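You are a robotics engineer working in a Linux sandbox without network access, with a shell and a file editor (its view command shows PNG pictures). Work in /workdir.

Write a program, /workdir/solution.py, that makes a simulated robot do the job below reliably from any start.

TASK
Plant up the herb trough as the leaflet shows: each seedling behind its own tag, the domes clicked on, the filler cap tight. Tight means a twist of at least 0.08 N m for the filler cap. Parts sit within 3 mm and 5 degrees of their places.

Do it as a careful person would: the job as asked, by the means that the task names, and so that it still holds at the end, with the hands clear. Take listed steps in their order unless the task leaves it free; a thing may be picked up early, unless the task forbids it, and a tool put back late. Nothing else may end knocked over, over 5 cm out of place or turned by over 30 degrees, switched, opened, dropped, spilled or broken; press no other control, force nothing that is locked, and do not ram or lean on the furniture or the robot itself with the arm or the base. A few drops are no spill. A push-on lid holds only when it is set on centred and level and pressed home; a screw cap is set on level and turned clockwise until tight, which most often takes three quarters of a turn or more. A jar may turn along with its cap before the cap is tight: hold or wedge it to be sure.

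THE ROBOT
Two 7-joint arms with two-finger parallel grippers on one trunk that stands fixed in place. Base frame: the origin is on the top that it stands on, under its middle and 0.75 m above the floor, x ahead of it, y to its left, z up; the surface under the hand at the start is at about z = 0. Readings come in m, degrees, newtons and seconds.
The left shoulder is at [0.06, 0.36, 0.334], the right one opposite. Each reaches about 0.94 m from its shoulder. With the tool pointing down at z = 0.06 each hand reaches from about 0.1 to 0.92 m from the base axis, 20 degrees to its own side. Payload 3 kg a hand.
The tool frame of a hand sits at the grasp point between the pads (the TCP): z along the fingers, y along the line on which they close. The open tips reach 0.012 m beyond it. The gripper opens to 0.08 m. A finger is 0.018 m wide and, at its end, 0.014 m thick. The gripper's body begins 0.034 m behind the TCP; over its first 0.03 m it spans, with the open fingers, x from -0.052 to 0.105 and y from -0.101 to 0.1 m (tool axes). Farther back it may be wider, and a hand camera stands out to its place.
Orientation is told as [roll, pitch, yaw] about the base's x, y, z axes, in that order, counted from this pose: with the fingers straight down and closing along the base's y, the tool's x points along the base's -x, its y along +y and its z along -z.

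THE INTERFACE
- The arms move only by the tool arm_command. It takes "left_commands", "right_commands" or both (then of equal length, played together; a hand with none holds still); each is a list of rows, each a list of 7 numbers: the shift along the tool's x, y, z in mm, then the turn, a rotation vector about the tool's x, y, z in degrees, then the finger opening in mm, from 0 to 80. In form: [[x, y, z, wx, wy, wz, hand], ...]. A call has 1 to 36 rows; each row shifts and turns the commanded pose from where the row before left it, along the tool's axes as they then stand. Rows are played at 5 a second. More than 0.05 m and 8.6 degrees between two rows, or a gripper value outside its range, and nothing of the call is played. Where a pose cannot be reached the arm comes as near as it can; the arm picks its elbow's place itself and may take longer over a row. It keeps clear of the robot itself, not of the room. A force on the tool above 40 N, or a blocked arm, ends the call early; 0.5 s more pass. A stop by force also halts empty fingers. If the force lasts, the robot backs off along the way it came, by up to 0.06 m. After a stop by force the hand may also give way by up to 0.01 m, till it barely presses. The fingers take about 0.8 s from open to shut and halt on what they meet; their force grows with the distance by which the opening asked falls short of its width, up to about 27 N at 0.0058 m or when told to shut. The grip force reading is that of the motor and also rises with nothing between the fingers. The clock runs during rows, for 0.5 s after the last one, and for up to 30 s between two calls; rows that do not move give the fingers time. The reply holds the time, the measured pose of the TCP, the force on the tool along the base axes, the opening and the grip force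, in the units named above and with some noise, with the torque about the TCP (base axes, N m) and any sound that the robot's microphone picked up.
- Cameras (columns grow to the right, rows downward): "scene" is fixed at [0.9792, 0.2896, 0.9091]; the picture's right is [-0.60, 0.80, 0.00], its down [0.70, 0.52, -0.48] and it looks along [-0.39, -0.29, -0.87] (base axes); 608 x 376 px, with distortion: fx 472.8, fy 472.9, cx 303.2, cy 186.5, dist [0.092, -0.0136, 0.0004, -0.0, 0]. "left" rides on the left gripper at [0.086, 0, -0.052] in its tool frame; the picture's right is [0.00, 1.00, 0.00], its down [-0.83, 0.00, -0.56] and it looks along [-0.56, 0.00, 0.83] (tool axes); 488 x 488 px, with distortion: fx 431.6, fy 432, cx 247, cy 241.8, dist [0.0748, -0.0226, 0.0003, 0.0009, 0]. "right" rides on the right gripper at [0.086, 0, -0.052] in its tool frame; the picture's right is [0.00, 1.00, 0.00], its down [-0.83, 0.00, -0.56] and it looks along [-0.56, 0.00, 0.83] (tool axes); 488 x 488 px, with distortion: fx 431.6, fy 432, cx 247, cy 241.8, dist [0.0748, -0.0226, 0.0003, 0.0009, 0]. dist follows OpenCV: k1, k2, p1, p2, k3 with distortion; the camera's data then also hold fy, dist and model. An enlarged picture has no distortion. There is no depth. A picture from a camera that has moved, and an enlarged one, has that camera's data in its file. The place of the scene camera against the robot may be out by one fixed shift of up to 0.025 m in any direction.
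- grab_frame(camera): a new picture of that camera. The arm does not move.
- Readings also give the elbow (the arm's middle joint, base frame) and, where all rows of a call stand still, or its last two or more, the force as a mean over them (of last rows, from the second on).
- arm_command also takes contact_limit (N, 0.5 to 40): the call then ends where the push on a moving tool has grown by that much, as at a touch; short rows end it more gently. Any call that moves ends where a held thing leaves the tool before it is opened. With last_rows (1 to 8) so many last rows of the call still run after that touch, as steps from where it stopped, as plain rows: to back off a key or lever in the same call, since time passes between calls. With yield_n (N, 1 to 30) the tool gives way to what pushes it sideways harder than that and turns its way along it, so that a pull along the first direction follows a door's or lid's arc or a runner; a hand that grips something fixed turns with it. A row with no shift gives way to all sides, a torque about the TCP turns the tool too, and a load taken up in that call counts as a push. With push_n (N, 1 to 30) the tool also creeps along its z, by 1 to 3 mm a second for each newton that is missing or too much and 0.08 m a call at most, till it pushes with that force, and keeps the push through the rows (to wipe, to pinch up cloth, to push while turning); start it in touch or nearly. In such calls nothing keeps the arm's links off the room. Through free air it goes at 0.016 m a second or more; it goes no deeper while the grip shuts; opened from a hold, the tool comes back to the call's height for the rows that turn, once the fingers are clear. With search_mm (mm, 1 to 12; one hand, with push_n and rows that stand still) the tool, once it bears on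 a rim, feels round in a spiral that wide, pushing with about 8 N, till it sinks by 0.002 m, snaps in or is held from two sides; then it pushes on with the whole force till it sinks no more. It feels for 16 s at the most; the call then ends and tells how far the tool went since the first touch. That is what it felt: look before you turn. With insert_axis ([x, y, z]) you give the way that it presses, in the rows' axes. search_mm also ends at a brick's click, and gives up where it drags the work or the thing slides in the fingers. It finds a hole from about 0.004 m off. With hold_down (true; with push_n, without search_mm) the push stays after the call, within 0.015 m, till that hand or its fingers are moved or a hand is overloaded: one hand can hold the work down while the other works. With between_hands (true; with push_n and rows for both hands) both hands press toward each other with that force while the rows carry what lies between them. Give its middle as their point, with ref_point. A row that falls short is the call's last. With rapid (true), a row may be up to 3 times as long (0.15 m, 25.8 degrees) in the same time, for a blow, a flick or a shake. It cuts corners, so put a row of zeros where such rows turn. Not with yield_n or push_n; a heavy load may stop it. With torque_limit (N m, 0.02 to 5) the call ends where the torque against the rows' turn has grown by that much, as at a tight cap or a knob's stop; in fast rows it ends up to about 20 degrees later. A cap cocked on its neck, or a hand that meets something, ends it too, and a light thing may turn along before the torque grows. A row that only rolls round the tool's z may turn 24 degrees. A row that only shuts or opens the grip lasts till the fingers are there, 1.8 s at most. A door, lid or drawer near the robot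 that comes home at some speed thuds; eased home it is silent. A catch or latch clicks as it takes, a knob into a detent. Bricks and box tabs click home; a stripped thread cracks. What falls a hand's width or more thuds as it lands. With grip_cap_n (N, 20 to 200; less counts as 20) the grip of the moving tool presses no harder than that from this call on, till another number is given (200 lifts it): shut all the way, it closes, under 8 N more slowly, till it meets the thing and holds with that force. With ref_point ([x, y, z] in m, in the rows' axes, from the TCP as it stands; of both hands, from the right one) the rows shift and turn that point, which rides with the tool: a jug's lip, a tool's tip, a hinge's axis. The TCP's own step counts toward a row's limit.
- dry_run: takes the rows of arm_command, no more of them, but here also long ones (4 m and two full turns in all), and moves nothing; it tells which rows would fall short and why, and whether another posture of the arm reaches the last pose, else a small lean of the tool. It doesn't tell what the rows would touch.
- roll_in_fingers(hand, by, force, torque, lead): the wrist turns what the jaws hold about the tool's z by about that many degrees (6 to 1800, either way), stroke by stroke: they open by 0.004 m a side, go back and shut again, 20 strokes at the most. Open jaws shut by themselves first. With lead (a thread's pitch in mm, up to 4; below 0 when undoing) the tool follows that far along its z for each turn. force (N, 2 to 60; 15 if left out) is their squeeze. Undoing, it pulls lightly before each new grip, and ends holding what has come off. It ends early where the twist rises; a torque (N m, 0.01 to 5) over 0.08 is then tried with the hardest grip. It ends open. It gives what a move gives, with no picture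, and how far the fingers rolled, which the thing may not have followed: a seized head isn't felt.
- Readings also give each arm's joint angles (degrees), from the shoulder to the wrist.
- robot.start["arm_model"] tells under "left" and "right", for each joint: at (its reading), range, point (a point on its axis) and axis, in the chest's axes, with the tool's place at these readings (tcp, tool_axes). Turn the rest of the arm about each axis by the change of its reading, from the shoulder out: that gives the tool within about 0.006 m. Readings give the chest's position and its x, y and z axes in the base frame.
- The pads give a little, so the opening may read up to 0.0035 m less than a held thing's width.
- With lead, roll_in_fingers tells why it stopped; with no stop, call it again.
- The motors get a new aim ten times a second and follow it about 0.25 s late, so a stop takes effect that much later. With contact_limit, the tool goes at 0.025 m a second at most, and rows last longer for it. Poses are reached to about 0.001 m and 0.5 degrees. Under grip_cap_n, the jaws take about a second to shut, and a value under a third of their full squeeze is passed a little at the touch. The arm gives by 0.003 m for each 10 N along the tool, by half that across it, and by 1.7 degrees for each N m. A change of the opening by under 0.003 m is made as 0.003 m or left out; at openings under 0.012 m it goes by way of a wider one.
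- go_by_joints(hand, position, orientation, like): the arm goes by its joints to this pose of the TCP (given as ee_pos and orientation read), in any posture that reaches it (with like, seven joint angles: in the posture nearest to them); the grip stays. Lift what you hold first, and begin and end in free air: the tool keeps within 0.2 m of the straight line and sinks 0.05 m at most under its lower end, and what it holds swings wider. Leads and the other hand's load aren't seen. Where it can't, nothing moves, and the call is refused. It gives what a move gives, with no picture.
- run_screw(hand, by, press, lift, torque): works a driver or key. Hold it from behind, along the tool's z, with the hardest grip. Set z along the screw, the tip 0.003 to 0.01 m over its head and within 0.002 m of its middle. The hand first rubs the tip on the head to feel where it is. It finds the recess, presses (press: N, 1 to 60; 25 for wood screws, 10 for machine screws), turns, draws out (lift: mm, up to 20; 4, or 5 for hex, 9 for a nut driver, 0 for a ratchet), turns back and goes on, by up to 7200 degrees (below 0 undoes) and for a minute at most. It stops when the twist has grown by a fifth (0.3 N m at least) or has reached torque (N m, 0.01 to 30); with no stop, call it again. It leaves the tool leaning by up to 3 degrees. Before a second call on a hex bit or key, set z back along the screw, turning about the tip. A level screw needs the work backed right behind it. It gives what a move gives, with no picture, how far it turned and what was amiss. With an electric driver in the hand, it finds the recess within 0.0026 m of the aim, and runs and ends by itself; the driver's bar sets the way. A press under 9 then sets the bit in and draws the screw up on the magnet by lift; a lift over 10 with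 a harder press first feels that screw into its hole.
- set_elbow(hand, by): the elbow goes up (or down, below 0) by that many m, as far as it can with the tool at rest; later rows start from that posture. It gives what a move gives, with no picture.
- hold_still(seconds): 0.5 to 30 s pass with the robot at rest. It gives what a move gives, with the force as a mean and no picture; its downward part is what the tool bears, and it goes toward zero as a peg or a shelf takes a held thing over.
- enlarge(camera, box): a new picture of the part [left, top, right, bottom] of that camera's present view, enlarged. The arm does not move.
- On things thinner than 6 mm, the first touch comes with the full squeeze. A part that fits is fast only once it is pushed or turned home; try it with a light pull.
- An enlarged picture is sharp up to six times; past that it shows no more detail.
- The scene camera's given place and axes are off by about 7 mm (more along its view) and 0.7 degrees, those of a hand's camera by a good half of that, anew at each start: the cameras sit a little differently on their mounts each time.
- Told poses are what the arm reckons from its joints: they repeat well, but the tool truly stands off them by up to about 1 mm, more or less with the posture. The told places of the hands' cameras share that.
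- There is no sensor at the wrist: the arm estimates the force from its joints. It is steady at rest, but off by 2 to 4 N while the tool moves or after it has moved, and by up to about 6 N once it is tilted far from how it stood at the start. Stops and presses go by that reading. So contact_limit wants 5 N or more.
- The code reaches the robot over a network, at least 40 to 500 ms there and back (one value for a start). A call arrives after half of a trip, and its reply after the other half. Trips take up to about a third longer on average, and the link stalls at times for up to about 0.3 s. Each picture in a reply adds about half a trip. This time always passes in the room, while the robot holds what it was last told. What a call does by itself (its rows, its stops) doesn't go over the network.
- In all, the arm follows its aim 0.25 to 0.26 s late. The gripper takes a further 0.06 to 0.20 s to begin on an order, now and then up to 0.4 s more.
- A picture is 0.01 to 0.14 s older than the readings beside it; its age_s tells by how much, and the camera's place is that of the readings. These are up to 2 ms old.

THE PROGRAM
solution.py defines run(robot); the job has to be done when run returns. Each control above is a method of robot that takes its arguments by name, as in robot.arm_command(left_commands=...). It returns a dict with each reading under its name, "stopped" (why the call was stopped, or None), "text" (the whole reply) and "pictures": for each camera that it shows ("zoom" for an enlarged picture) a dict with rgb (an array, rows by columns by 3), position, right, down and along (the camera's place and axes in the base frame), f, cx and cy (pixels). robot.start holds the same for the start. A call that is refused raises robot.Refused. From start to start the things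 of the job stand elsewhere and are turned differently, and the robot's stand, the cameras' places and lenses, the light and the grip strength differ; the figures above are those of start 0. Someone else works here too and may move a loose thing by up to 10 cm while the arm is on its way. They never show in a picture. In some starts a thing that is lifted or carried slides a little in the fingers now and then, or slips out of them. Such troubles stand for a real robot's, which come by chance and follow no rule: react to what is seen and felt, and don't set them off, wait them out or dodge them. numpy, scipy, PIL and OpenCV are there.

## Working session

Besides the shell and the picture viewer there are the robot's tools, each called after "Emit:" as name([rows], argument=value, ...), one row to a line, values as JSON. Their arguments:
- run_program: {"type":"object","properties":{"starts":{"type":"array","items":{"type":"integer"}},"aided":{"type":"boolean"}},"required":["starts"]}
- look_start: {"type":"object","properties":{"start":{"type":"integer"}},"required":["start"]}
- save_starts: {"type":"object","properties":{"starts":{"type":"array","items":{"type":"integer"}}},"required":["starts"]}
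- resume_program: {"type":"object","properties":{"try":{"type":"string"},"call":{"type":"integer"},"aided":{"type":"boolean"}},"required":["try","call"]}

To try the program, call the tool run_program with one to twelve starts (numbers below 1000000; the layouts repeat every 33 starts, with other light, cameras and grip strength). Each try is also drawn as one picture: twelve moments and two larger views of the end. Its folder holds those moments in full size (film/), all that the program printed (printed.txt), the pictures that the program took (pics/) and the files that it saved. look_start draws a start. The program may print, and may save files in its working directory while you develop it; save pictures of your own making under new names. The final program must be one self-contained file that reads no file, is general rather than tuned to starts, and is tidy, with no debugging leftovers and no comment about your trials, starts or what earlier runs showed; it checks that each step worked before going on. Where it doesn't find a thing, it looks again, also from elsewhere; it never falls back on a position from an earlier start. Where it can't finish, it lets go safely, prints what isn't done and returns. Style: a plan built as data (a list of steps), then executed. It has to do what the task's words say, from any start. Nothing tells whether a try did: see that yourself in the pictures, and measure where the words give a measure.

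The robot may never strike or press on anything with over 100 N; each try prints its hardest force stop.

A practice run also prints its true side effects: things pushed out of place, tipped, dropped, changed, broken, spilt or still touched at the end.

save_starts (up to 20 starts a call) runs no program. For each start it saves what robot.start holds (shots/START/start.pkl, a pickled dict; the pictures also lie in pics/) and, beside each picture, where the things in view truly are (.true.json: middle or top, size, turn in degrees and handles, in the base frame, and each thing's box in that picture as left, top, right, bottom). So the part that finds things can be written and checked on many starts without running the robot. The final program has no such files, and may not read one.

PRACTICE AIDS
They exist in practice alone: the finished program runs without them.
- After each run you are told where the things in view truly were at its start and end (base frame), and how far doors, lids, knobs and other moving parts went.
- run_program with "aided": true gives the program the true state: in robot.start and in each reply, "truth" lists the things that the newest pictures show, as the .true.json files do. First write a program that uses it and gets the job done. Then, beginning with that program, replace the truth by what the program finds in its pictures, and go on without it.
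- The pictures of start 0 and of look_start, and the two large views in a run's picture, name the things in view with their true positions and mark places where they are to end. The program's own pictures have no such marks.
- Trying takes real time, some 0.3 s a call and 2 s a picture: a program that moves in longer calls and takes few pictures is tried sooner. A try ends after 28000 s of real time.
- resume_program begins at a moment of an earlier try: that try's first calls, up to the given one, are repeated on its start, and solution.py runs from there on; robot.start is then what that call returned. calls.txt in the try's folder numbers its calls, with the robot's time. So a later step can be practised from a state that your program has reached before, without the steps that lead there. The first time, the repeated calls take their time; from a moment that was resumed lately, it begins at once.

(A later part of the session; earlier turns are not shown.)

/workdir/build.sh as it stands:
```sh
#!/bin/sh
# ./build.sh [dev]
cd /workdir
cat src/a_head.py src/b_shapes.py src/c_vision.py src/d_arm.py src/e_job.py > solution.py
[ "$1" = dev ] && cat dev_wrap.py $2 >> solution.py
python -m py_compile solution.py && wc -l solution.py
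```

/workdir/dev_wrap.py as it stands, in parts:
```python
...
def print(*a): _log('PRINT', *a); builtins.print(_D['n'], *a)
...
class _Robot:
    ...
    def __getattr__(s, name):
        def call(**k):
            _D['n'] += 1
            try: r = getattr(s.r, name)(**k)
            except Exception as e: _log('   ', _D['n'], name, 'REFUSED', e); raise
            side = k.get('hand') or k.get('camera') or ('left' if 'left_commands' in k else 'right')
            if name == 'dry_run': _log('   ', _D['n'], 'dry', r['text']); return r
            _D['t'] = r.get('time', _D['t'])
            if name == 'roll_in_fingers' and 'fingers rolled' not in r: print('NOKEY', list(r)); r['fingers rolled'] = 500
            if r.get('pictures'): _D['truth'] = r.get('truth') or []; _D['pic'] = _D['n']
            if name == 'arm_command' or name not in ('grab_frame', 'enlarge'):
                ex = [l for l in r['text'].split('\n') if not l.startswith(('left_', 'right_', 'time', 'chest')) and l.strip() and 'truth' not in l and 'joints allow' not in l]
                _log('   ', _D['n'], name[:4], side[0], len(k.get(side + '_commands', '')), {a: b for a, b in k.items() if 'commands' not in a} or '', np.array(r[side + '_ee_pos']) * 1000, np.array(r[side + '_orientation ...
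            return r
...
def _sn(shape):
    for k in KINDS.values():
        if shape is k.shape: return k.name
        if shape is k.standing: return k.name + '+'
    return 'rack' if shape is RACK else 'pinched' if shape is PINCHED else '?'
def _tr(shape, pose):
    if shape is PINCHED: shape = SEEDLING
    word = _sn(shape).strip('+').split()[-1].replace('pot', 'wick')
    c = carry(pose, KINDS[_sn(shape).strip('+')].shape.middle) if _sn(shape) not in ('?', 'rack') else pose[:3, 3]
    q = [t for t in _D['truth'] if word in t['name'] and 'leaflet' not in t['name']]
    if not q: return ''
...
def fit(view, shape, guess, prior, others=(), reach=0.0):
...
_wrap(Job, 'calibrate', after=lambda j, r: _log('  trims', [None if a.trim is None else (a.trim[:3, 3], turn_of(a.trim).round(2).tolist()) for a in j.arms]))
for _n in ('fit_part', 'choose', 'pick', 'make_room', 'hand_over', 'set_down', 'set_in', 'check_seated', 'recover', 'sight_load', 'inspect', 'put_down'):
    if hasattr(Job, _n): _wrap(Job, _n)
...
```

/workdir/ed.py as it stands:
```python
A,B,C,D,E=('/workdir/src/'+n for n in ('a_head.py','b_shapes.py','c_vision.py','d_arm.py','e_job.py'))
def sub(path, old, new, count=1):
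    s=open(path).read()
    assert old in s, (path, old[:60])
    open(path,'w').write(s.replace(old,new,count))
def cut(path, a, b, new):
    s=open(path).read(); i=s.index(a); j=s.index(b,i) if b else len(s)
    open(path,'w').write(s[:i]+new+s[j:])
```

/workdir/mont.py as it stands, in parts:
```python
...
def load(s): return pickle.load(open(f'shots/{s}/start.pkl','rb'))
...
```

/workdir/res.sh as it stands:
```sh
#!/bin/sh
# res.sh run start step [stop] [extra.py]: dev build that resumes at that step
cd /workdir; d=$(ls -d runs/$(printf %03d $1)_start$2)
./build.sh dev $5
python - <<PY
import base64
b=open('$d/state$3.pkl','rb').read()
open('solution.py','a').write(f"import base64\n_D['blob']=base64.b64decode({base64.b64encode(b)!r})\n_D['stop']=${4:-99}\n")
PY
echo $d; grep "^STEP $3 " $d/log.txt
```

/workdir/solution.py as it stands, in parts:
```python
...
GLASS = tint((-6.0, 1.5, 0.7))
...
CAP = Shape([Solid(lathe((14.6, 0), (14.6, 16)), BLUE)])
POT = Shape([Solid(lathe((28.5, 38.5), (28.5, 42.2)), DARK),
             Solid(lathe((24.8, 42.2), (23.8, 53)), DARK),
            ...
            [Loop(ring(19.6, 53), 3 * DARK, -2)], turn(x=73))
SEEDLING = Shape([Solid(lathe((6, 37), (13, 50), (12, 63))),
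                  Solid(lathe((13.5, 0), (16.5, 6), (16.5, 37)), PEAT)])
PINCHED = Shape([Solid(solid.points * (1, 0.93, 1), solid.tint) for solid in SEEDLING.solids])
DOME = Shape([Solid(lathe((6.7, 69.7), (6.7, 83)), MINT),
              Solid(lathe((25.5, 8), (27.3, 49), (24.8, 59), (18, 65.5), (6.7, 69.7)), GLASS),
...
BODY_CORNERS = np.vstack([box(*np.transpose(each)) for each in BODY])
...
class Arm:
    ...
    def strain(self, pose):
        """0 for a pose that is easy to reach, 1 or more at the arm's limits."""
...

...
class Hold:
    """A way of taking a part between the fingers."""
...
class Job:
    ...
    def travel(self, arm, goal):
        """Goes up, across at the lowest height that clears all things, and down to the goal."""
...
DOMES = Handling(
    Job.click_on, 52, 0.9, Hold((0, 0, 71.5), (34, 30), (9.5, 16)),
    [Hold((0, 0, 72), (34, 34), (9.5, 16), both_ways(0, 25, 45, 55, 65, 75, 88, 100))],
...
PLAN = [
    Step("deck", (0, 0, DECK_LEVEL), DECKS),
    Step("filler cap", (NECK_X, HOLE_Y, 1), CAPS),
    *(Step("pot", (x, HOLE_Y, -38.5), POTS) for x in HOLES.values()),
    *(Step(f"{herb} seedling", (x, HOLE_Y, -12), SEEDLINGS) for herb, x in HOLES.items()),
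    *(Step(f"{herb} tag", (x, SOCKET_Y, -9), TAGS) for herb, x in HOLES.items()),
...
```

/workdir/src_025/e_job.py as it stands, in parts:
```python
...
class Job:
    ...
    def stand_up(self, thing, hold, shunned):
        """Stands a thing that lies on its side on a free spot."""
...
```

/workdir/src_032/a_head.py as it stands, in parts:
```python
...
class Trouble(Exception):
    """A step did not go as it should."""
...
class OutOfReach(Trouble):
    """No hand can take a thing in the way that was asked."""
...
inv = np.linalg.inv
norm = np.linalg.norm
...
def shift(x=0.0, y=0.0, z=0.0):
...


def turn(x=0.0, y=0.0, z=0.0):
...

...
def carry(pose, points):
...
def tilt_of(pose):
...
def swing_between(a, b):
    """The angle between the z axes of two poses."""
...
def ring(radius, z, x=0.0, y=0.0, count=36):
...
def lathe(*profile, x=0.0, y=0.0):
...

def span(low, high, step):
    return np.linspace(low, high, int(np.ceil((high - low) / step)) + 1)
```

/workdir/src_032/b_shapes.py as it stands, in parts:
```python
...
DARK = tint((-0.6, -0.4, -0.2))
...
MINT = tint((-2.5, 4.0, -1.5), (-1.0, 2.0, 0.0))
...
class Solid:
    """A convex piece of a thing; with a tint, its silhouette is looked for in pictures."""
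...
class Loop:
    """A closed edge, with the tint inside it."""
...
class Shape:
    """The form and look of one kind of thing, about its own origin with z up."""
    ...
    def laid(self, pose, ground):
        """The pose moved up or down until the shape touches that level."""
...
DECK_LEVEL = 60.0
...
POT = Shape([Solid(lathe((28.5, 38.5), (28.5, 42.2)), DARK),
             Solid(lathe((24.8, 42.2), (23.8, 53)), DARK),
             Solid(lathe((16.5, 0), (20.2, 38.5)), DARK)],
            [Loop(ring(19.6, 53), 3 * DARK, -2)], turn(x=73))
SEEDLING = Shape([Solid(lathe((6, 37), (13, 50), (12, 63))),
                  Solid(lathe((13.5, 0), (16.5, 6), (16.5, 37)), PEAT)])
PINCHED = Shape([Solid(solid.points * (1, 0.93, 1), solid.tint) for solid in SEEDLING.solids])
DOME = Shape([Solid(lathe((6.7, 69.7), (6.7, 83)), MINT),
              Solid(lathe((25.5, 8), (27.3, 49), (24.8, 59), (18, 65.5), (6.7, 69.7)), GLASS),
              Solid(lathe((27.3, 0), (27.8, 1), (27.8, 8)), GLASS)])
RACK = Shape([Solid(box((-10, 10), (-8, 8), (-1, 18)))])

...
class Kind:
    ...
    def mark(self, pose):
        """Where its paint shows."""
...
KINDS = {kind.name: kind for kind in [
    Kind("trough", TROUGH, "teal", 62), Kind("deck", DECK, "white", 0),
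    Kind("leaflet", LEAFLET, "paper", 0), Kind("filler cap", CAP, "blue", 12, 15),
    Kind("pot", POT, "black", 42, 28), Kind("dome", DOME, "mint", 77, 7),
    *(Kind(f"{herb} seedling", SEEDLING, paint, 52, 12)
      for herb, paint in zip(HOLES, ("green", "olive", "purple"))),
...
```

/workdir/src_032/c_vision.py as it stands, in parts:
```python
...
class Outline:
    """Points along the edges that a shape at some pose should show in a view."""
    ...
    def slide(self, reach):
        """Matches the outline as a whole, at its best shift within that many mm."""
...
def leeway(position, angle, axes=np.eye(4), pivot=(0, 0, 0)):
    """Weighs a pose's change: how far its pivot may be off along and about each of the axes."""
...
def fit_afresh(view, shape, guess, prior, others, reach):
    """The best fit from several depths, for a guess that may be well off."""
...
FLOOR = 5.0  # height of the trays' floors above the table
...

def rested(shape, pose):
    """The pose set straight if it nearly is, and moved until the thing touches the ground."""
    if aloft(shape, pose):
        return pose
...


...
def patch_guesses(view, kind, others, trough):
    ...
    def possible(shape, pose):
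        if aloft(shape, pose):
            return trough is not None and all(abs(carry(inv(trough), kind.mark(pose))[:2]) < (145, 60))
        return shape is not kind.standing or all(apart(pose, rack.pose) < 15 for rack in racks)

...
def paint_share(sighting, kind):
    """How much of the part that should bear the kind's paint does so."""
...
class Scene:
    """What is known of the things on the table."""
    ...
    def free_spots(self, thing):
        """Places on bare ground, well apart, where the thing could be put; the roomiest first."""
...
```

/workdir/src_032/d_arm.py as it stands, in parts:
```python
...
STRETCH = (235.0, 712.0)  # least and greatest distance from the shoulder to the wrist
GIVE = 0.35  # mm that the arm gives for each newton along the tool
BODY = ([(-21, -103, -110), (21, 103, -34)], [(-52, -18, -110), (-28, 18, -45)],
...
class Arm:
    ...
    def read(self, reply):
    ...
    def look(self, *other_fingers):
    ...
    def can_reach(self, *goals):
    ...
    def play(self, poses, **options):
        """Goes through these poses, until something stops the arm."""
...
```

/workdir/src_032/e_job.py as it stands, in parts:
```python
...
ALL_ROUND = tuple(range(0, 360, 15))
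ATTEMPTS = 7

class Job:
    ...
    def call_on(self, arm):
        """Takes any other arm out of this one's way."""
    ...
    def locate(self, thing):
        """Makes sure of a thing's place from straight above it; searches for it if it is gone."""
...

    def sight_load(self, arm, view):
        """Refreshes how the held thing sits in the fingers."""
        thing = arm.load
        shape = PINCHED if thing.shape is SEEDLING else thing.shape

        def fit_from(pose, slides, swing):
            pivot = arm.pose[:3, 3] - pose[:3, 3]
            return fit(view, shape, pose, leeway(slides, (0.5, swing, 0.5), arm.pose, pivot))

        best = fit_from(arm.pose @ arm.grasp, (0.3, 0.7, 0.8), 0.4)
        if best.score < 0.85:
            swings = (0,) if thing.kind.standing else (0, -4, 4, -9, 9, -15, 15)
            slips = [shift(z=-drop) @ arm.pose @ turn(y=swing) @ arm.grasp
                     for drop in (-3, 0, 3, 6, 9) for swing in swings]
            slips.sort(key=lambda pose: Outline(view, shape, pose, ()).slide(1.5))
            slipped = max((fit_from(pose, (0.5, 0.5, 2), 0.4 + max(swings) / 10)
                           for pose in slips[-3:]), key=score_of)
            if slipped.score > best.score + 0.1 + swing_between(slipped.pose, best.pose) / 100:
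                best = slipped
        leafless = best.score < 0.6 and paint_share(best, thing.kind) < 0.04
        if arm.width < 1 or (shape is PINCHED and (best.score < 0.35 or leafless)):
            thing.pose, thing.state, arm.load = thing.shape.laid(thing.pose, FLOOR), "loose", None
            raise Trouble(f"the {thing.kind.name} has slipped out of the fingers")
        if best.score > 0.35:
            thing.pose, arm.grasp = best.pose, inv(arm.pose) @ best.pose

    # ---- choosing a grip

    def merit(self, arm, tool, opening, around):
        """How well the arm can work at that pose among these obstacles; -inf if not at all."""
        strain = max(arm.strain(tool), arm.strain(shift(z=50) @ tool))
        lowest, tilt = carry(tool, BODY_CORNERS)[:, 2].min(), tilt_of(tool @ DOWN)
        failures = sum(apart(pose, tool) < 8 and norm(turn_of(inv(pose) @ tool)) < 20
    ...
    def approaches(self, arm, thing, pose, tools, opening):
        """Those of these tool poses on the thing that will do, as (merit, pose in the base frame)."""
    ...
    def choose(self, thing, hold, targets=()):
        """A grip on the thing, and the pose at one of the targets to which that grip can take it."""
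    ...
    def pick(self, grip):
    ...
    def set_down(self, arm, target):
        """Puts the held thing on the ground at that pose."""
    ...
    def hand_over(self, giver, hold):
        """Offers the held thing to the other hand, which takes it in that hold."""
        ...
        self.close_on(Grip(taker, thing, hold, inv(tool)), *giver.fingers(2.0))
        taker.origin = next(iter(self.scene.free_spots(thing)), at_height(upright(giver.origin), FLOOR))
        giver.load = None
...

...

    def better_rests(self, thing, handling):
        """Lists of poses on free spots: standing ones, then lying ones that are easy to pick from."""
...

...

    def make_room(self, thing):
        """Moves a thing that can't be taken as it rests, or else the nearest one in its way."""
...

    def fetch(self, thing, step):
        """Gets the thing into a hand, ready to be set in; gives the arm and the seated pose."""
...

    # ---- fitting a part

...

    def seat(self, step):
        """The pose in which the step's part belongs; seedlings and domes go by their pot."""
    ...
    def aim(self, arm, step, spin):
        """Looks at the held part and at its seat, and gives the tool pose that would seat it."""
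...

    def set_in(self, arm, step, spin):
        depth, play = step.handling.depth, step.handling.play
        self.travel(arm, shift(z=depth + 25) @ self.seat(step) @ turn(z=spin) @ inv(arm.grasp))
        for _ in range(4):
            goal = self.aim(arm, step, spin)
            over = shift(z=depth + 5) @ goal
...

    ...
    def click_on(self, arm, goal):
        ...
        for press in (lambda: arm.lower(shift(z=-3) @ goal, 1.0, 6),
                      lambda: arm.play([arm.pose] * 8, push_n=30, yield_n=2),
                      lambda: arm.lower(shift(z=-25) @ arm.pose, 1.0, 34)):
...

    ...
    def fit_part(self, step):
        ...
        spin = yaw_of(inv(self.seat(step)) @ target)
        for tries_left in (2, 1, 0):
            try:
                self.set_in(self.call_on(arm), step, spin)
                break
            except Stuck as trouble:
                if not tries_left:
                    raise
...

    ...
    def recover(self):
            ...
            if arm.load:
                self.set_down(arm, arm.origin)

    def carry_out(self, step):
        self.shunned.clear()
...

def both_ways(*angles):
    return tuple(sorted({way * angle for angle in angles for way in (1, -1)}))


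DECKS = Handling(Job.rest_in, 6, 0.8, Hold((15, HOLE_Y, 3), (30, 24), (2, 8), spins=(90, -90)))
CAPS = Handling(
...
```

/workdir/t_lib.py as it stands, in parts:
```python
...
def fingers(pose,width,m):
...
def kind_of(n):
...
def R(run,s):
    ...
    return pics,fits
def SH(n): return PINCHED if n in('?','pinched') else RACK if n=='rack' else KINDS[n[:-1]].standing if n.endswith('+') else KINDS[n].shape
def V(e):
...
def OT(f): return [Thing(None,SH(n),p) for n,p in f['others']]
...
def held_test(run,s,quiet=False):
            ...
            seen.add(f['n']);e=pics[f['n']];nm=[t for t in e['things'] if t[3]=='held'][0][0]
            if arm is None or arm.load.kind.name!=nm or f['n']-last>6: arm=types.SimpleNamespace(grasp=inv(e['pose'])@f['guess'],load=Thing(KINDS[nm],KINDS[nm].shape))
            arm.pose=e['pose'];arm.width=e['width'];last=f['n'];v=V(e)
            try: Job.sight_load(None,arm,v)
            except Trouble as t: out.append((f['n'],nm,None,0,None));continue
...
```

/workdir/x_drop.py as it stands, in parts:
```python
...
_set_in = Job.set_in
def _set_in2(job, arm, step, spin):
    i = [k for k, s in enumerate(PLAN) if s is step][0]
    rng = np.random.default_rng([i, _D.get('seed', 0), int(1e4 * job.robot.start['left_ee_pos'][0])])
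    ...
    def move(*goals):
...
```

```bash
cd /workdir && cat > e1.py <<'EOF'
from ed import *
sub(B,'''PINCHED = Shape([Solid(solid.points * (1, 0.93, 1), solid.tint) for solid in SEEDLING.solids])
''','')
sub(B,'''RACK = Shape(''','''PINCHED = Shape([Solid(solid.points * (1, 0.93, 1), solid.tint) for solid in SEEDLING.solids])
KNOB = Shape(DOME.solids[:1])  # all of a dome that shows clearly before the trough
RACK = Shape(''')
sub(C,'''def rested(''','''def over_trough(point, trough):
    return trough is not None and all(abs(carry(inv(trough), point)[:2]) < (145, 60))


def rested(''')
sub(C,'''            return trough is not None and all(abs(carry(inv(trough), kind.mark(pose))[:2]) < (145, 60))
''','''            return over_trough(kind.mark(pose), trough)
''')
cut(E,'    def sight_load(','    # ---- choosing a grip','''    def sight_load(self, arm, view):
        """Refreshes how the held thing sits in the fingers.

        A small thing that hangs from them can only slide down; others may swing as well.
        """
        def fit_from(pose, slides, swing):
            pivot = arm.pose[:3, 3] - pose[:3, 3]
            return fit(view, shape, pose, leeway(slides, (0.5, swing, 0.5), arm.pose, pivot))

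        thing = arm.load
        hanging = thing.kind.patch and tilt_of(thing.pose) < 10
        shape = {SEEDLING: PINCHED, DOME: KNOB if hanging else DOME}.get(thing.shape, thing.shape)
        best = fit_from(thing.pose, (0.3, 0.7, 0.8), 0.4)
        if best.score < 0.85:
            swings = (0,) if hanging else both_ways(0, 4, 9, 15)
            slips = [shift(z=-drop) @ arm.pose @ turn(y=swing) @ arm.grasp
                     for drop in (-3, 0, 3, 6, 9) for swing in swings]
            slips.sort(key=lambda pose: Outline(view, shape, pose, ()).slide(1.5))
            slipped = max((fit_from(pose, (0.3, 0.5, 2), 0.4 + max(swings) / 10)
                           for pose in slips[-3:]), key=score_of)
            if slipped.score > best.score + 0.1 + swing_between(slipped.pose, best.pose) / 100:
                best = slipped
        leafless = hanging and best.score < 0.6 and paint_share(best, thing.kind) < 0.04
        if arm.width < 1 or (shape is PINCHED and (best.score < 0.35 or leafless)):
            on_deck = thing.kind.patch and over_trough(thing.pose[:3, 3], self.scene.trough.pose)
            thing.pose = thing.shape.laid(thing.pose, DECK_LEVEL if on_deck else FLOOR)
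            thing.state, arm.load = "loose", None
            raise Trouble(f"the {thing.kind.name} has slipped out of the fingers")
        if best.score > 0.35:
            thing.pose, arm.grasp = best.pose, inv(arm.pose) @ best.pose

''')
cut(E,'def both_ways(','DECKS = ','')
sub(A,'''def span(''','''def both_ways(*angles):
    return tuple(sorted({way * angle for angle in angles for way in (1, -1)}))


def span(''')
cut(E,'''        taker.origin = next(''','    def better_rests(','''        taker.origin, giver.load = None, None
        giver.grip(giver.hold.openings[0])
        giver.move(giver.pose @ shift(z=-90))
        self.sight_load(taker, taker.look())
        return self.call_on(taker)

    def best_turn(self, arm, targets):
        """One of the targets, turned about its axis as suits the hand that holds the thing."""
        tools = [turn(z=spin) @ inv(arm.grasp) for spin in ((0, 180) if arm.hold.spins else ALL_ROUND)]
        places = [place for target in targets
                  for place in self.approaches(arm, arm.load, target, tools, arm.hold.openings[1])]
        for merit, place in sorted(places, key=lambda place: -place[0]):
            if merit > -np.inf and arm.can_reach(shift(z=70) @ place, place):
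                return place @ arm.grasp
        raise Trouble(f"the place for the {arm.load.kind.name} is out of reach")

    def put_back(self, arm):
        """Sets the held thing down where it was picked up, or after a hand-over on a free spot."""
        if arm.origin is None:
            arm.origin = self.best_turn(arm, self.scene.free_spots(arm.load))
        self.set_down(arm, arm.origin)

''')
cut(E,'    def fetch(','    # ---- fitting a part','''    def stand_up(self, thing, handling):
        """Takes a fallen thing with one hand and then, in its hold for fitting, with the other."""
        if not handling.passing or tilt_of(thing.pose) < 45:
            raise OutOfReach(f"the {thing.kind.name} has not fallen over")
        grip, _ = self.choose(thing, handling.passing)
        self.pick(grip)
        return self.hand_over(grip.arm, handling.fitting)

    def fetch(self, thing, step):
        """Gets the thing into a hand, ready to be set in; gives the arm and the seated pose."""
        for _ in range(5):
            with suppress(OutOfReach):
                grip, target = self.choose(thing, step.handling.fitting, [self.seat(step)])
                self.pick(grip)
                return grip.arm, target
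            try:
                arm = self.stand_up(thing, step.handling)
                if thing.kind.standing:
                    return arm, self.best_turn(arm, [self.seat(step)])
                self.put_back(arm)
            except OutOfReach:
                self.make_room(thing)
            self.locate(thing)
        raise OutOfReach(f"the {thing.kind.name} is out of reach")

''')
sub(E,'self.set_down(arm, arm.origin)\n\n    def carry_out','self.put_back(arm)\n\n    def carry_out')
sub(E,'''    def set_in(self, arm, step, spin):
''','''    def set_in(self, arm, step, spin, bias):
        """Brings the held part over its seat and into it, off by the bias along the line of sight."""
''')
sub(E,'goal = self.aim(arm, step, spin)','goal = self.aim(arm, step, spin) @ shift(x=bias)')
sub(E,'''        for tries_left in (2, 1, 0):
            try:
                self.set_in(self.call_on(arm), step, spin)''','''        for bias in BIASES:
            try:
                self.set_in(self.call_on(arm), step, spin, bias)''')
sub(E,'if not tries_left:','if bias == BIASES[-1]:')
sub(E,'ATTEMPTS = 7','BIASES = (0.0, 0.0, 1.3, -1.3)\nATTEMPTS = 7')
sub(E,'''                      lambda: arm.play([arm.pose] * 8, push_n=30, yield_n=2),''','''                      lambda: arm.play([arm.pose] * 8, push_n=20, yield_n=2),
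                      lambda: arm.play([arm.pose] * 8, push_n=29, yield_n=2),''')
sub(D,'GIVE = 0.35','GIVE = 0.45')
sub('dev_wrap.py',"'pinched' if shape is PINCHED else '?'","'pinched' if shape is PINCHED else 'knob'")
sub('dev_wrap.py',"    if shape is PINCHED: shape = SEEDLING\n","    shape = {PINCHED: SEEDLING, KNOB: DOME}.get(shape, shape)\n")
sub('dev_wrap.py',"'make_room', ","'make_room', 'put_back', ")
sub('t_lib.py',"def SH(n): return ","def SH(n): return KNOB if n=='knob' else ")
sub('t_lib.py',"last=f['n'];v=V(e)\n            try: Job.sight_load(None,arm,v)","last=f['n'];v=V(e);arm.load.pose=arm.pose@arm.grasp\n            try: Job.sight_load(types.SimpleNamespace(scene=Scene()),arm,v)")
sub('t_lib.py',"arm.load.kind.name!=nm or f['n']-last>6","arm.load.kind.name!=nm or f['n']-last>6 or e['side']!=pics[last]['side']")
s=open('x_drop.py').read().replace('spin):','spin, bias):').replace('step, spin)\n','step, spin, bias)\n');open('x_drop.py','w').write(s)
EOF
python e1.py && grep -n "_set_in" x_drop.py; grep -c NOKEY runs/032_start0/log.txt; cat > t_h.py <<'EOF'
from t_lib import *
for s in (0,3,4,11,14,13,28):
    out=held_test(32,s)
    print(s,'; '.join(f"{n} {e.round(1) if e is not None else None}" for n,nm,e,sc,sg in out if nm=='dome' and (e is None or norm(e[:2])>1.6)).replace('  ',' '),len([1 for o in out if o[1]=='dome']))
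EOF
python t_h.py
```

```text
3:_set_in = Job.set_in
4:def _set_in2(job, arm, step, spin, bias):
7:    if i not in _D['drops'] or rng.random() > _D.get('p', 1): return _set_in(job, arm, step, spin, bias)
17:Job.set_in = _set_in2
0
0 348 [-1.2 -1.  0.5]; 376 [ 1.1 -1.6 -0.4] 11
3 341 [0.5 2.1 0.7]; 361 [-1.6 -0.4 0.3]; 363 [0.1 1.9 1.3] 12
4 309 [-1.7 0.6 -0.2]; 315 [0.8 1.9 1.1]; 317 [1.1 2.1 0.9]; 340 [ 0.9 1.6 -0. ]; 342 [ 0.8 2. -0.2]; 374 [ 2.6 1.3 -1.4]; 378 [ 0.2 1.7 -1. ]; 422 [-1.8 0.5 0.1]; 424 [-0.4 1.8 0.2]; 426 [-0.4 2.  0.6]; 428 [0.1 2.1 0.7] 24Traceback (most recent call last):
  File "/workdir/t_h.py", line 3, in <module>
    out=held_test(32,s)
  File "/workdir/t_lib.py", line 89, in held_test
    if arm is None or arm.load.kind.name!=nm or f['n']-last>6 or e['side']!=pics[last]['side']: arm=types.SimpleNamespace(grasp=inv(e['pose'])@f['guess'],load=Thing(KINDS[nm],KINDS[nm].shape))
                      ^^^^^^^^^^^^^
AttributeError: 'NoneType' object has no attribute 'kind'
```

```bash
cd /workdir && sed -i 's/if arm is None or arm.load.kind.name/if arm is None or arm.load is None or arm.load.kind.name/' t_lib.py && cat > t_h.py <<'EOF'
from t_lib import *
rows=[]
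for s in (0,3,4,5,9,11,12,13,14,18,22,28):
    pics,fits=R(32,s);out={o[0]:o for o in held_test(32,s)};g=None;last=-99
    for n,o in out.items():
        if o[1]!='dome' or o[2] is None: continue
        e=pics[n];ff=[f for f in fits if f['n']==n]
        if n-last>6 or e['side']!=pics[last]['side']: g=inv(e['pose'])@ff[0]['guess'];g1=inv(e['pose'])@ff[0]['pose'];ho=tilt_of(ff[0]['guess'])>10;k=0
        last=n;k+=1
        pot=[f for f in ff if f['shape']=='pot']
        if not pot or ho or k!=3: continue
        def err(nm,c): return min([c-np.array(t['centre'])*1000 for t in e['truth'] if kind_of(t['name'])==nm],key=norm)
        pe=err('pot',carry(pot[0]['pose'],POT.middle));Rt=e['pose'][:3,:3]
        rows.append(np.r_[((err('dome',carry(e['pose']@g,DOME.middle))-pe)@Rt)[:2],((err('dome',carry(e['pose']@g1,DOME.middle))-pe)@Rt)[:2],((o[2]-pe)@Rt)[:2],pe@Rt])
        print(s,n,e['side'][0],rows[-1].round(1))
rows=np.array(rows);print(rows.mean(0),rows.std(0))
EOF
python t_h.py
```

```text
0 327 l [ 0.6 -0.4  0.8 -0.3  0.9 -0.3 -0.2  0.8 -0.6]
0 352 l [ 2.1  0.2  2.   0.6  1.9  0.4 -0.3 -0.2 -0.9]
3 312 r [ 0.6  0.2  0.9  0.   1.1  0.2 -0.6 -0.6 -1.1]
3 341 l [ 1.8  0.5  1.7  0.4  1.9  0.4  0.2 -0.1 -1.3]
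3 365 l [ 1.7  0.6  1.6  0.4  1.6  0.4 -0.4 -0.6 -1.4]
4 313 l [ 1.  -0.2  1.3 -0.1  1.5  0.1 -0.2  0.3 -0.2]
4 342 l [ 1.1  0.7  1.3  1.   1.6  1.   0.5 -0.2 -0.2]
4 426 l [ 2.   0.2  2.   0.4  2.1  0.4 -0.  -0.4 -0.1]
5 336 r [ 0.6 -0.1  0.5  0.4  0.7  0.4 -0.1  0.  -0.9]
5 361 l [ 0.5 -0.   0.6  0.4  0.4  0.6  0.5 -0.7 -0.4]
9 315 r [ 1.2  0.1  1.2 -0.1  1.7 -0.2 -1.2 -0.6 -0.7]
9 365 l [ 0.5  0.5  0.7  0.5  1.   0.3 -0.3 -0.3 -1. ]
11 337 l [ 2.1  0.5  2.1  0.6  2.3  0.5 -0.6  0.3 -1.2]
11 364 l [ 2.2  0.6  2.3  0.6  2.4  0.5 -0.2  0.2 -1.2]
11 415 l [ 1.4 -0.1  1.5 -0.2  1.8 -0.2  0.5  0.2 -0.8]
11 474 r [ 3.   0.4  2.7  0.4  2.   0.4 -0.  -0.5 -0.1]
12 336 r [ 1.   0.5  1.2  0.2  1.4  0.3 -0.6 -0.7 -0.8]
12 361 l [ 1.   0.1  1.   0.1  1.3  0.1 -1.4 -0.4 -0.6]
12 385 l [ 1.6  0.7  1.5  1.   2.   0.7 -1.3 -1.1 -0.6]
13 337 r [ 0.9  0.1  1.   0.1  1.5 -0.1 -0.2  0.8  0.8]
13 365 r [ 1.5 -0.2  1.8 -0.4  2.2 -0.4 -0.3  0.5  0.5]
13 392 r [ 0.7 -0.2  0.7 -0.3  1.  -0.4  0.4  0.7 -0. ]
14 321 r [ 1.1  0.2  1.1 -0.   1.7  0.1  0.4  0.3  0.3]
14 369 r [ 0.8  0.1  1.3 -0.2  1.4 -0.   0.3  0.3  0.6]
18 313 l [ 0.9 -0.1  1.2 -0.2  1.1 -0.2 -0.2  0.5  0.2]
18 338 l [ 1.9  0.   1.9 -0.1  2.2 -0.1 -0.5  0.3  0.3]
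22 332 r [ 1.4  0.8  1.5  1.   2.   1.2 -0.6 -0.7 -1. ]
28 317 l [ 1.8  0.2  1.7  0.   2.  -0.2 -0.4  0.1 -1.6]
28 430 l [ 0.6  0.9  0.9  0.5  0.9  0.4  0.5 -0.1 -1.1]
[ 1.3   0.24  1.38  0.23  1.56  0.21 -0.23 -0.07 -0.53] [0.62 0.33 0.53 0.39 0.51 0.39 0.52 0.5  0.63]
```

```bash
cd /workdir && cat > t_b.py <<'EOF'
from t_lib import *
import collections
cases=collections.defaultdict(list)
for s in (0,3,4,5,9,11,12,13,14,18,22,28):
    pics,fits=R(32,s);last={}
    for f in fits:
        if f['ctx']=='pick' and tilt_of(f['pose'])<10 and f['score']>.7: last[f['n']]=f
    for n,f in last.items():
        if n+2 in last: continue
        cases[f['shape'].split()[-1]].append((pics[n],V(pics[n]),f))
def ev(k,sh=None):
    E=[]
    for e,v,f in cases[k]:
        shape=sh or SH(f['shape']);g=rested(shape,f['pose'])
        sg=fit_afresh(v,shape,g,f['prior'],OT(f),14);c=carry(sg.pose,KINDS[f['shape'].strip('+')].shape.middle)
        E.append(np.r_[min([c-np.array(t['centre'])*1000 for t in e['truth'] if kind_of(t['name']).endswith(k.strip('+'))],key=norm)@e['pose'][:3,:3],sg.score])
    return f'{len(E)} {np.mean(E,0)} {np.std(E,0)}'
for k in cases: print(k,ev(k))
for a,kr in ((1.005,6.7),(1.01,6.7),(1,6.8),(1.01,6.8),(1.015,6.85)):
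    print(a,kr,ev('dome',Shape([Solid(s.points*(q,q,1),s.tint) for s,q in zip(DOME.solids,(kr/6.7,a,a))])))
EOF
python t_b.py
```

```text
deck 12 [-0.25  0.08 -0.5   0.99] [0.28 0.47 0.53 0.01]
cap 12 [-0.06 -0.23  0.56  0.95] [0.43 0.52 0.6  0.05]
pot 37 [-0.8  -0.13  0.97  0.82] [0.56 0.45 0.56 0.05]
seedling 40 [ 0.04  0.16 -0.26  0.94] [0.53 0.48 1.43 0.05]
tag+ 45 [ 0.01  0.1  -0.02  0.96] [0.85 0.54 0.03 0.04]
dome 31 [ 1.31 -0.07  0.07  0.94] [0.39 0.5  0.83 0.04]
1.005 6.7 31 [ 1.21 -0.06  0.1   0.94] [0.38 0.49 0.83 0.04]
1.01 6.7 31 [ 1.12 -0.05  0.13  0.93] [0.38 0.48 0.83 0.05]
1 6.8 31 [ 0.79 -0.08  0.77  0.93] [0.41 0.52 0.85 0.04]
1.01 6.8 31 [ 0.58 -0.06  0.88  0.94] [0.39 0.5  0.86 0.04]
1.015 6.85 31 [ 0.21 -0.05  1.3   0.94] [0.4  0.49 0.87 0.04]
```

```bash
cd /workdir && sed -i '/^for k in cases/,$d' t_b.py && cat >> t_b.py <<'EOF'
for a,kr,z0,z1 in ((1.01,6.85,69.7,83),(1.01,6.85,69.7,82.3),(1.01,6.85,69,83),(1.01,6.85,69,82.3),(1.01,6.95,69,82.3),(1.01,6.95,69.7,82.3),(1.01,6.85,70.2,82.6)):
    print(a,kr,z0,z1,ev('dome',Shape([Solid(lathe((kr,z0),(kr,z1)),MINT)]+[Solid(s.points*(a,a,1),s.tint) for s in DOME.solids[1:]])))
for a in (.995,.99): print(a,ev('pot',Shape([Solid(s.points*(a,a,1),s.tint) for s in POT.solids],[Loop(ring(19.6*a, 53), 3 * DARK, -2)])))
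EOF
python t_b.py
```

```text
1.01 6.85 69.7 83 31 [ 0.32 -0.06  1.24  0.93] [0.41 0.5  0.87 0.04]
1.01 6.85 69.7 82.3 31 [ 1.22 -0.05 -0.3   0.94] [0.38 0.47 0.84 0.05]
1.01 6.85 69 83 31 [ 0.47 -0.07  1.06  0.92] [0.46 0.5  0.81 0.05]
1.01 6.85 69 82.3 31 [ 0.59 -0.05  0.34  0.92] [0.48 0.48 0.78 0.05]
1.01 6.95 69 82.3 31 [ 0.03 -0.07  1.11  0.91] [0.54 0.5  0.78 0.05]
1.01 6.95 69.7 82.3 31 [ 0.74 -0.06  0.41  0.93] [0.42 0.48 0.89 0.05]
1.01 6.85 70.2 82.6 31 [ 1.38 -0.05 -0.17  0.93] [0.41 0.48 0.9  0.05]
0.995 37 [-0.43 -0.13  0.6   0.82] [0.55 0.45 0.57 0.05]
0.99 37 [-0.06 -0.13  0.23  0.81] [0.55 0.45 0.58 0.05]
```

```bash
cd /workdir && cat > e1.py <<'EOF'
from ed import *
cut(B,'POT = Shape(','SEEDLING = ','''POT = Shape([Solid(lathe((28.3, 38.5), (28.3, 42.2)), DARK),
             Solid(lathe((24.6, 42.2), (23.6, 53)), DARK),
             Solid(lathe((16.4, 0), (20.1, 38.5)), DARK)],
            [Loop(ring(19.5, 53), 3 * DARK, -2)], turn(x=73))
''')
cut(B,'DOME = Shape(','PINCHED = ','''DOME = Shape([Solid(lathe((6.9, 69.4), (6.9, 82.6)), MINT),
              Solid(lathe((25.8, 8), (27.6, 49), (25, 59), (18.2, 65.5), (6.9, 69.4)), GLASS),
              Solid(lathe((27.6, 0), (28.1, 1), (28.1, 8)), GLASS)])
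''')
sub(E,'Hold((0, 0, 71.5), (34, 30)','Hold((0, 0, 72), (34, 30)')
sub('dev_wrap.py','''            if name == 'roll_in_fingers' and 'fingers rolled' not in r: print('NOKEY', list(r)); r['fingers rolled'] = 500
''','')
EOF
python e1.py; sed -i '/^for a,kr/,$d' t_b.py; echo "print(ev('dome'),ev('pot'))" >> t_b.py; python t_b.py
grep -B3 -A12 "held thing left" runs/032_start{9,13}/log.txt runs/025_start{14,18,19}/log.txt | grep "held thing left\|scene" | grep -v PRINT| cut -c1-150
cat > x_drop.py <<'EOF'

# forced drops: _D['drops'] = {step index: tip angle}, _D['only'] = steps to run; _D['by'] = {start key: settings}
_set_in = Job.set_in
def _set_in2(job, arm, step, spin, bias):
    i = [k for k, s in enumerate(PLAN) if s is step][0]
    rng = np.random.default_rng([i, _D.get('seed', 0), int(1e4 * job.robot.start['left_ee_pos'][0])])
    if i not in _D['drops'] or rng.random() > _D.get('p', 1): return _set_in(job, arm, step, spin, bias)
    tip = _D['drops'].pop(i); share = rng.uniform(*_D.get('share', (0.05, 0.85)))
    def move(*goals):
        route = arm.route(goals, 30.0, ease=True); arm.play(route[:1 + int(share * len(route))])
    arm.move = move
    try: job.travel(arm, shift(z=step.handling.depth + 25) @ job.seat(step) @ turn(z=spin) @ inv(arm.grasp))
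    finally: del arm.move
    if tip:
        with suppress(Trouble): arm.move(min((shift(z=15) @ arm.pose @ turn(y=t) for t in (tip, -tip)), key=lambda p: arm.strain(p) + (carry(p, BODY_CORNERS)[:, 2].min() < 90)))
    o = arm.opening; arm.grip(min(80, arm.width + 20)); arm.grip(o)
    raise Trouble(f'DEV DROP {share:.2f}')
Job.set_in = _set_in2
_co = Job.carry_out
def _co2(job, step):
    i = [k for k, s in enumerate(PLAN) if s is step][0]
    if 'by' in _D:
        cfg = _D.pop('by')[str(list(job.robot.start['right_ee_pos']))]
        if 'blob' in _D: cfg.pop('drops')
        _D.update(cfg)
    if 'only' in _D and i not in _D['only']: return True
    return _co(job, step) or (i > 4 or i == 1) and (print('FAILED', i) or True)
Job.carry_out = _co2
ATTEMPTS = 4
EOF
cat > cfg.py <<'EOF'
"""cfg.py "{start: dict(only=,drops=,share=)}" -> x_cfg.py"""
import sys,pickle
c=eval(sys.argv[1]);by={str(list(pickle.load(open(f'shots/{s}/start.pkl','rb'))['right_ee_pos'])):v for s,v in c.items()}
assert len(by)==len(c)
open('x_cfg.py','w').write(open('x_drop.py').read()+f"_D['by']={by!r}\n")
EOF
python cfg.py "{
1: dict(only=(0,1,2,3,4),drops={1:50,2:50,3:0,4:0},share=(.1,.6)),
2: dict(only=(0,1,2,3,4),drops={1:0,2:0,3:0,4:0},share=(.6,.95)),
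6: dict(only=(0,1,2,3),drops={0:0,1:60,2:55,3:45},share=(.1,.4)),
8: dict(only=(0,2,3,4,5,6,7),drops={5:50,6:50,7:50},share=(.1,.45)),
10: dict(only=(0,2,3,4,5,6,7),drops={5:0,6:0,7:0},share=(.55,.95)),
16: dict(only=(0,8,9,10),drops={8:0,9:0,10:0},share=(.05,.5)),
17: dict(only=(0,8,9,10),drops={8:0,9:0,10:0},share=(.55,.95)),
20: dict(only=(0,2,3,4,11,12,13),drops={11:0,12:0,13:0},share=(.5,.95)),
}" && ./build.sh dev x_cfg.py && tail -1 solution.py | cut -c1-200
```

```text
31 [ 0.21 -0.06  1.31  0.93] [0.44 0.5  0.87 0.04] 37 [-0.3  -0.13  0.44  0.82] [0.54 0.45 0.58 0.05]
runs/032_start9/log.txt:    187 arm_ l 3  [528.4 384.   46.5] [  0.2   0.  -11.7] F [-1.7 -0.2  0.3] w30.6 g1.3 stopped in row 3 (left hand): the held
runs/032_start9/log.txt:    340 arm_ l 25  [450.9 198.9 206.6] [  -0.4    0.2 -104.5] F [-1.1  1.1  0.4] w0.0 g23.8 heard: thud | stopped in row 11 (l
runs/032_start13/log.txt:    95 arm_ r 14  [ 558.7 -323.2  145.2] [-0.4  0.3 54.7] F [ 0.2  1.5 -1.7] w5.5 g0.0 stopped in row 13 (right hand): the he
runs/025_start14/log.txt:    146 arm_ r 23  [ 401.3 -392.9  145.6] [-0.2 -0.4 -1.7] F [-0.5 -0.4 -1.9] w6.2 g0.0 stopped in row 3 (right hand): the he
runs/025_start14/log.txt-  scene pot None
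runs/025_start14/log.txt:    198 arm_ r 3  [571.7 188.6  44.3] [  -0.1    0.4 -142.6] F [-0.5 -0.5 -0.2] w29.2 g2.8 stopped in row 3 (right hand): the
runs/025_start14/log.txt:    222 arm_ l 3  [573.  272.2  46.5] [ 0.1  0.1 -6.2] F [-0.5  0.6  2.2] w28.6 g3.3 stopped in row 3 (left hand): the held t
runs/025_start18/log.txt:    159 arm_ r 3  [563.8 250.1  44.3] [  0.1  -0.2 121. ] F [-0.4 -0.7 -1.2] w29.4 g2.6 stopped in row 3 (right hand): the he
runs/025_start18/log.txt:    187 arm_ l 27  [545.6 153.4 137.2] [  -0.2    0.  -124.5] F [-0.1  0.4  1.3] w29.1 g0.1 heard: thud | stopped in row 14 (
runs/025_start18/log.txt-  scene trough None
runs/025_start19/log.txt:    156 arm_ l 6 {'contact_limit': 30} [537.6 270.2  47.8] [  0.    0.1 -38.7] F [-0.1 -2.8  0.2] w29.8 g0.0 stopped in row 1
runs/025_start19/log.txt:    185 arm_ r 3  [534.  272.3  46.5] [  0.4   0.3 129.8] F [ 1.4  0.4 -0.1] w29.8 g0.7 stopped in row 3 (right hand): the he
1837 solution.py
_D['by']={'[0.543, -0.0085, 0.3457]': {'only': (0, 1, 2, 3, 4), 'drops': {1: 50, 2: 50, 3: 0, 4: 0}, 'share': (0.1, 0.6)}, '[0.6902, -0.0929, 0.3264]': {'only': (0, 1, 2, 3, 4), 'drops': {1: 0, 2: 0, 
```

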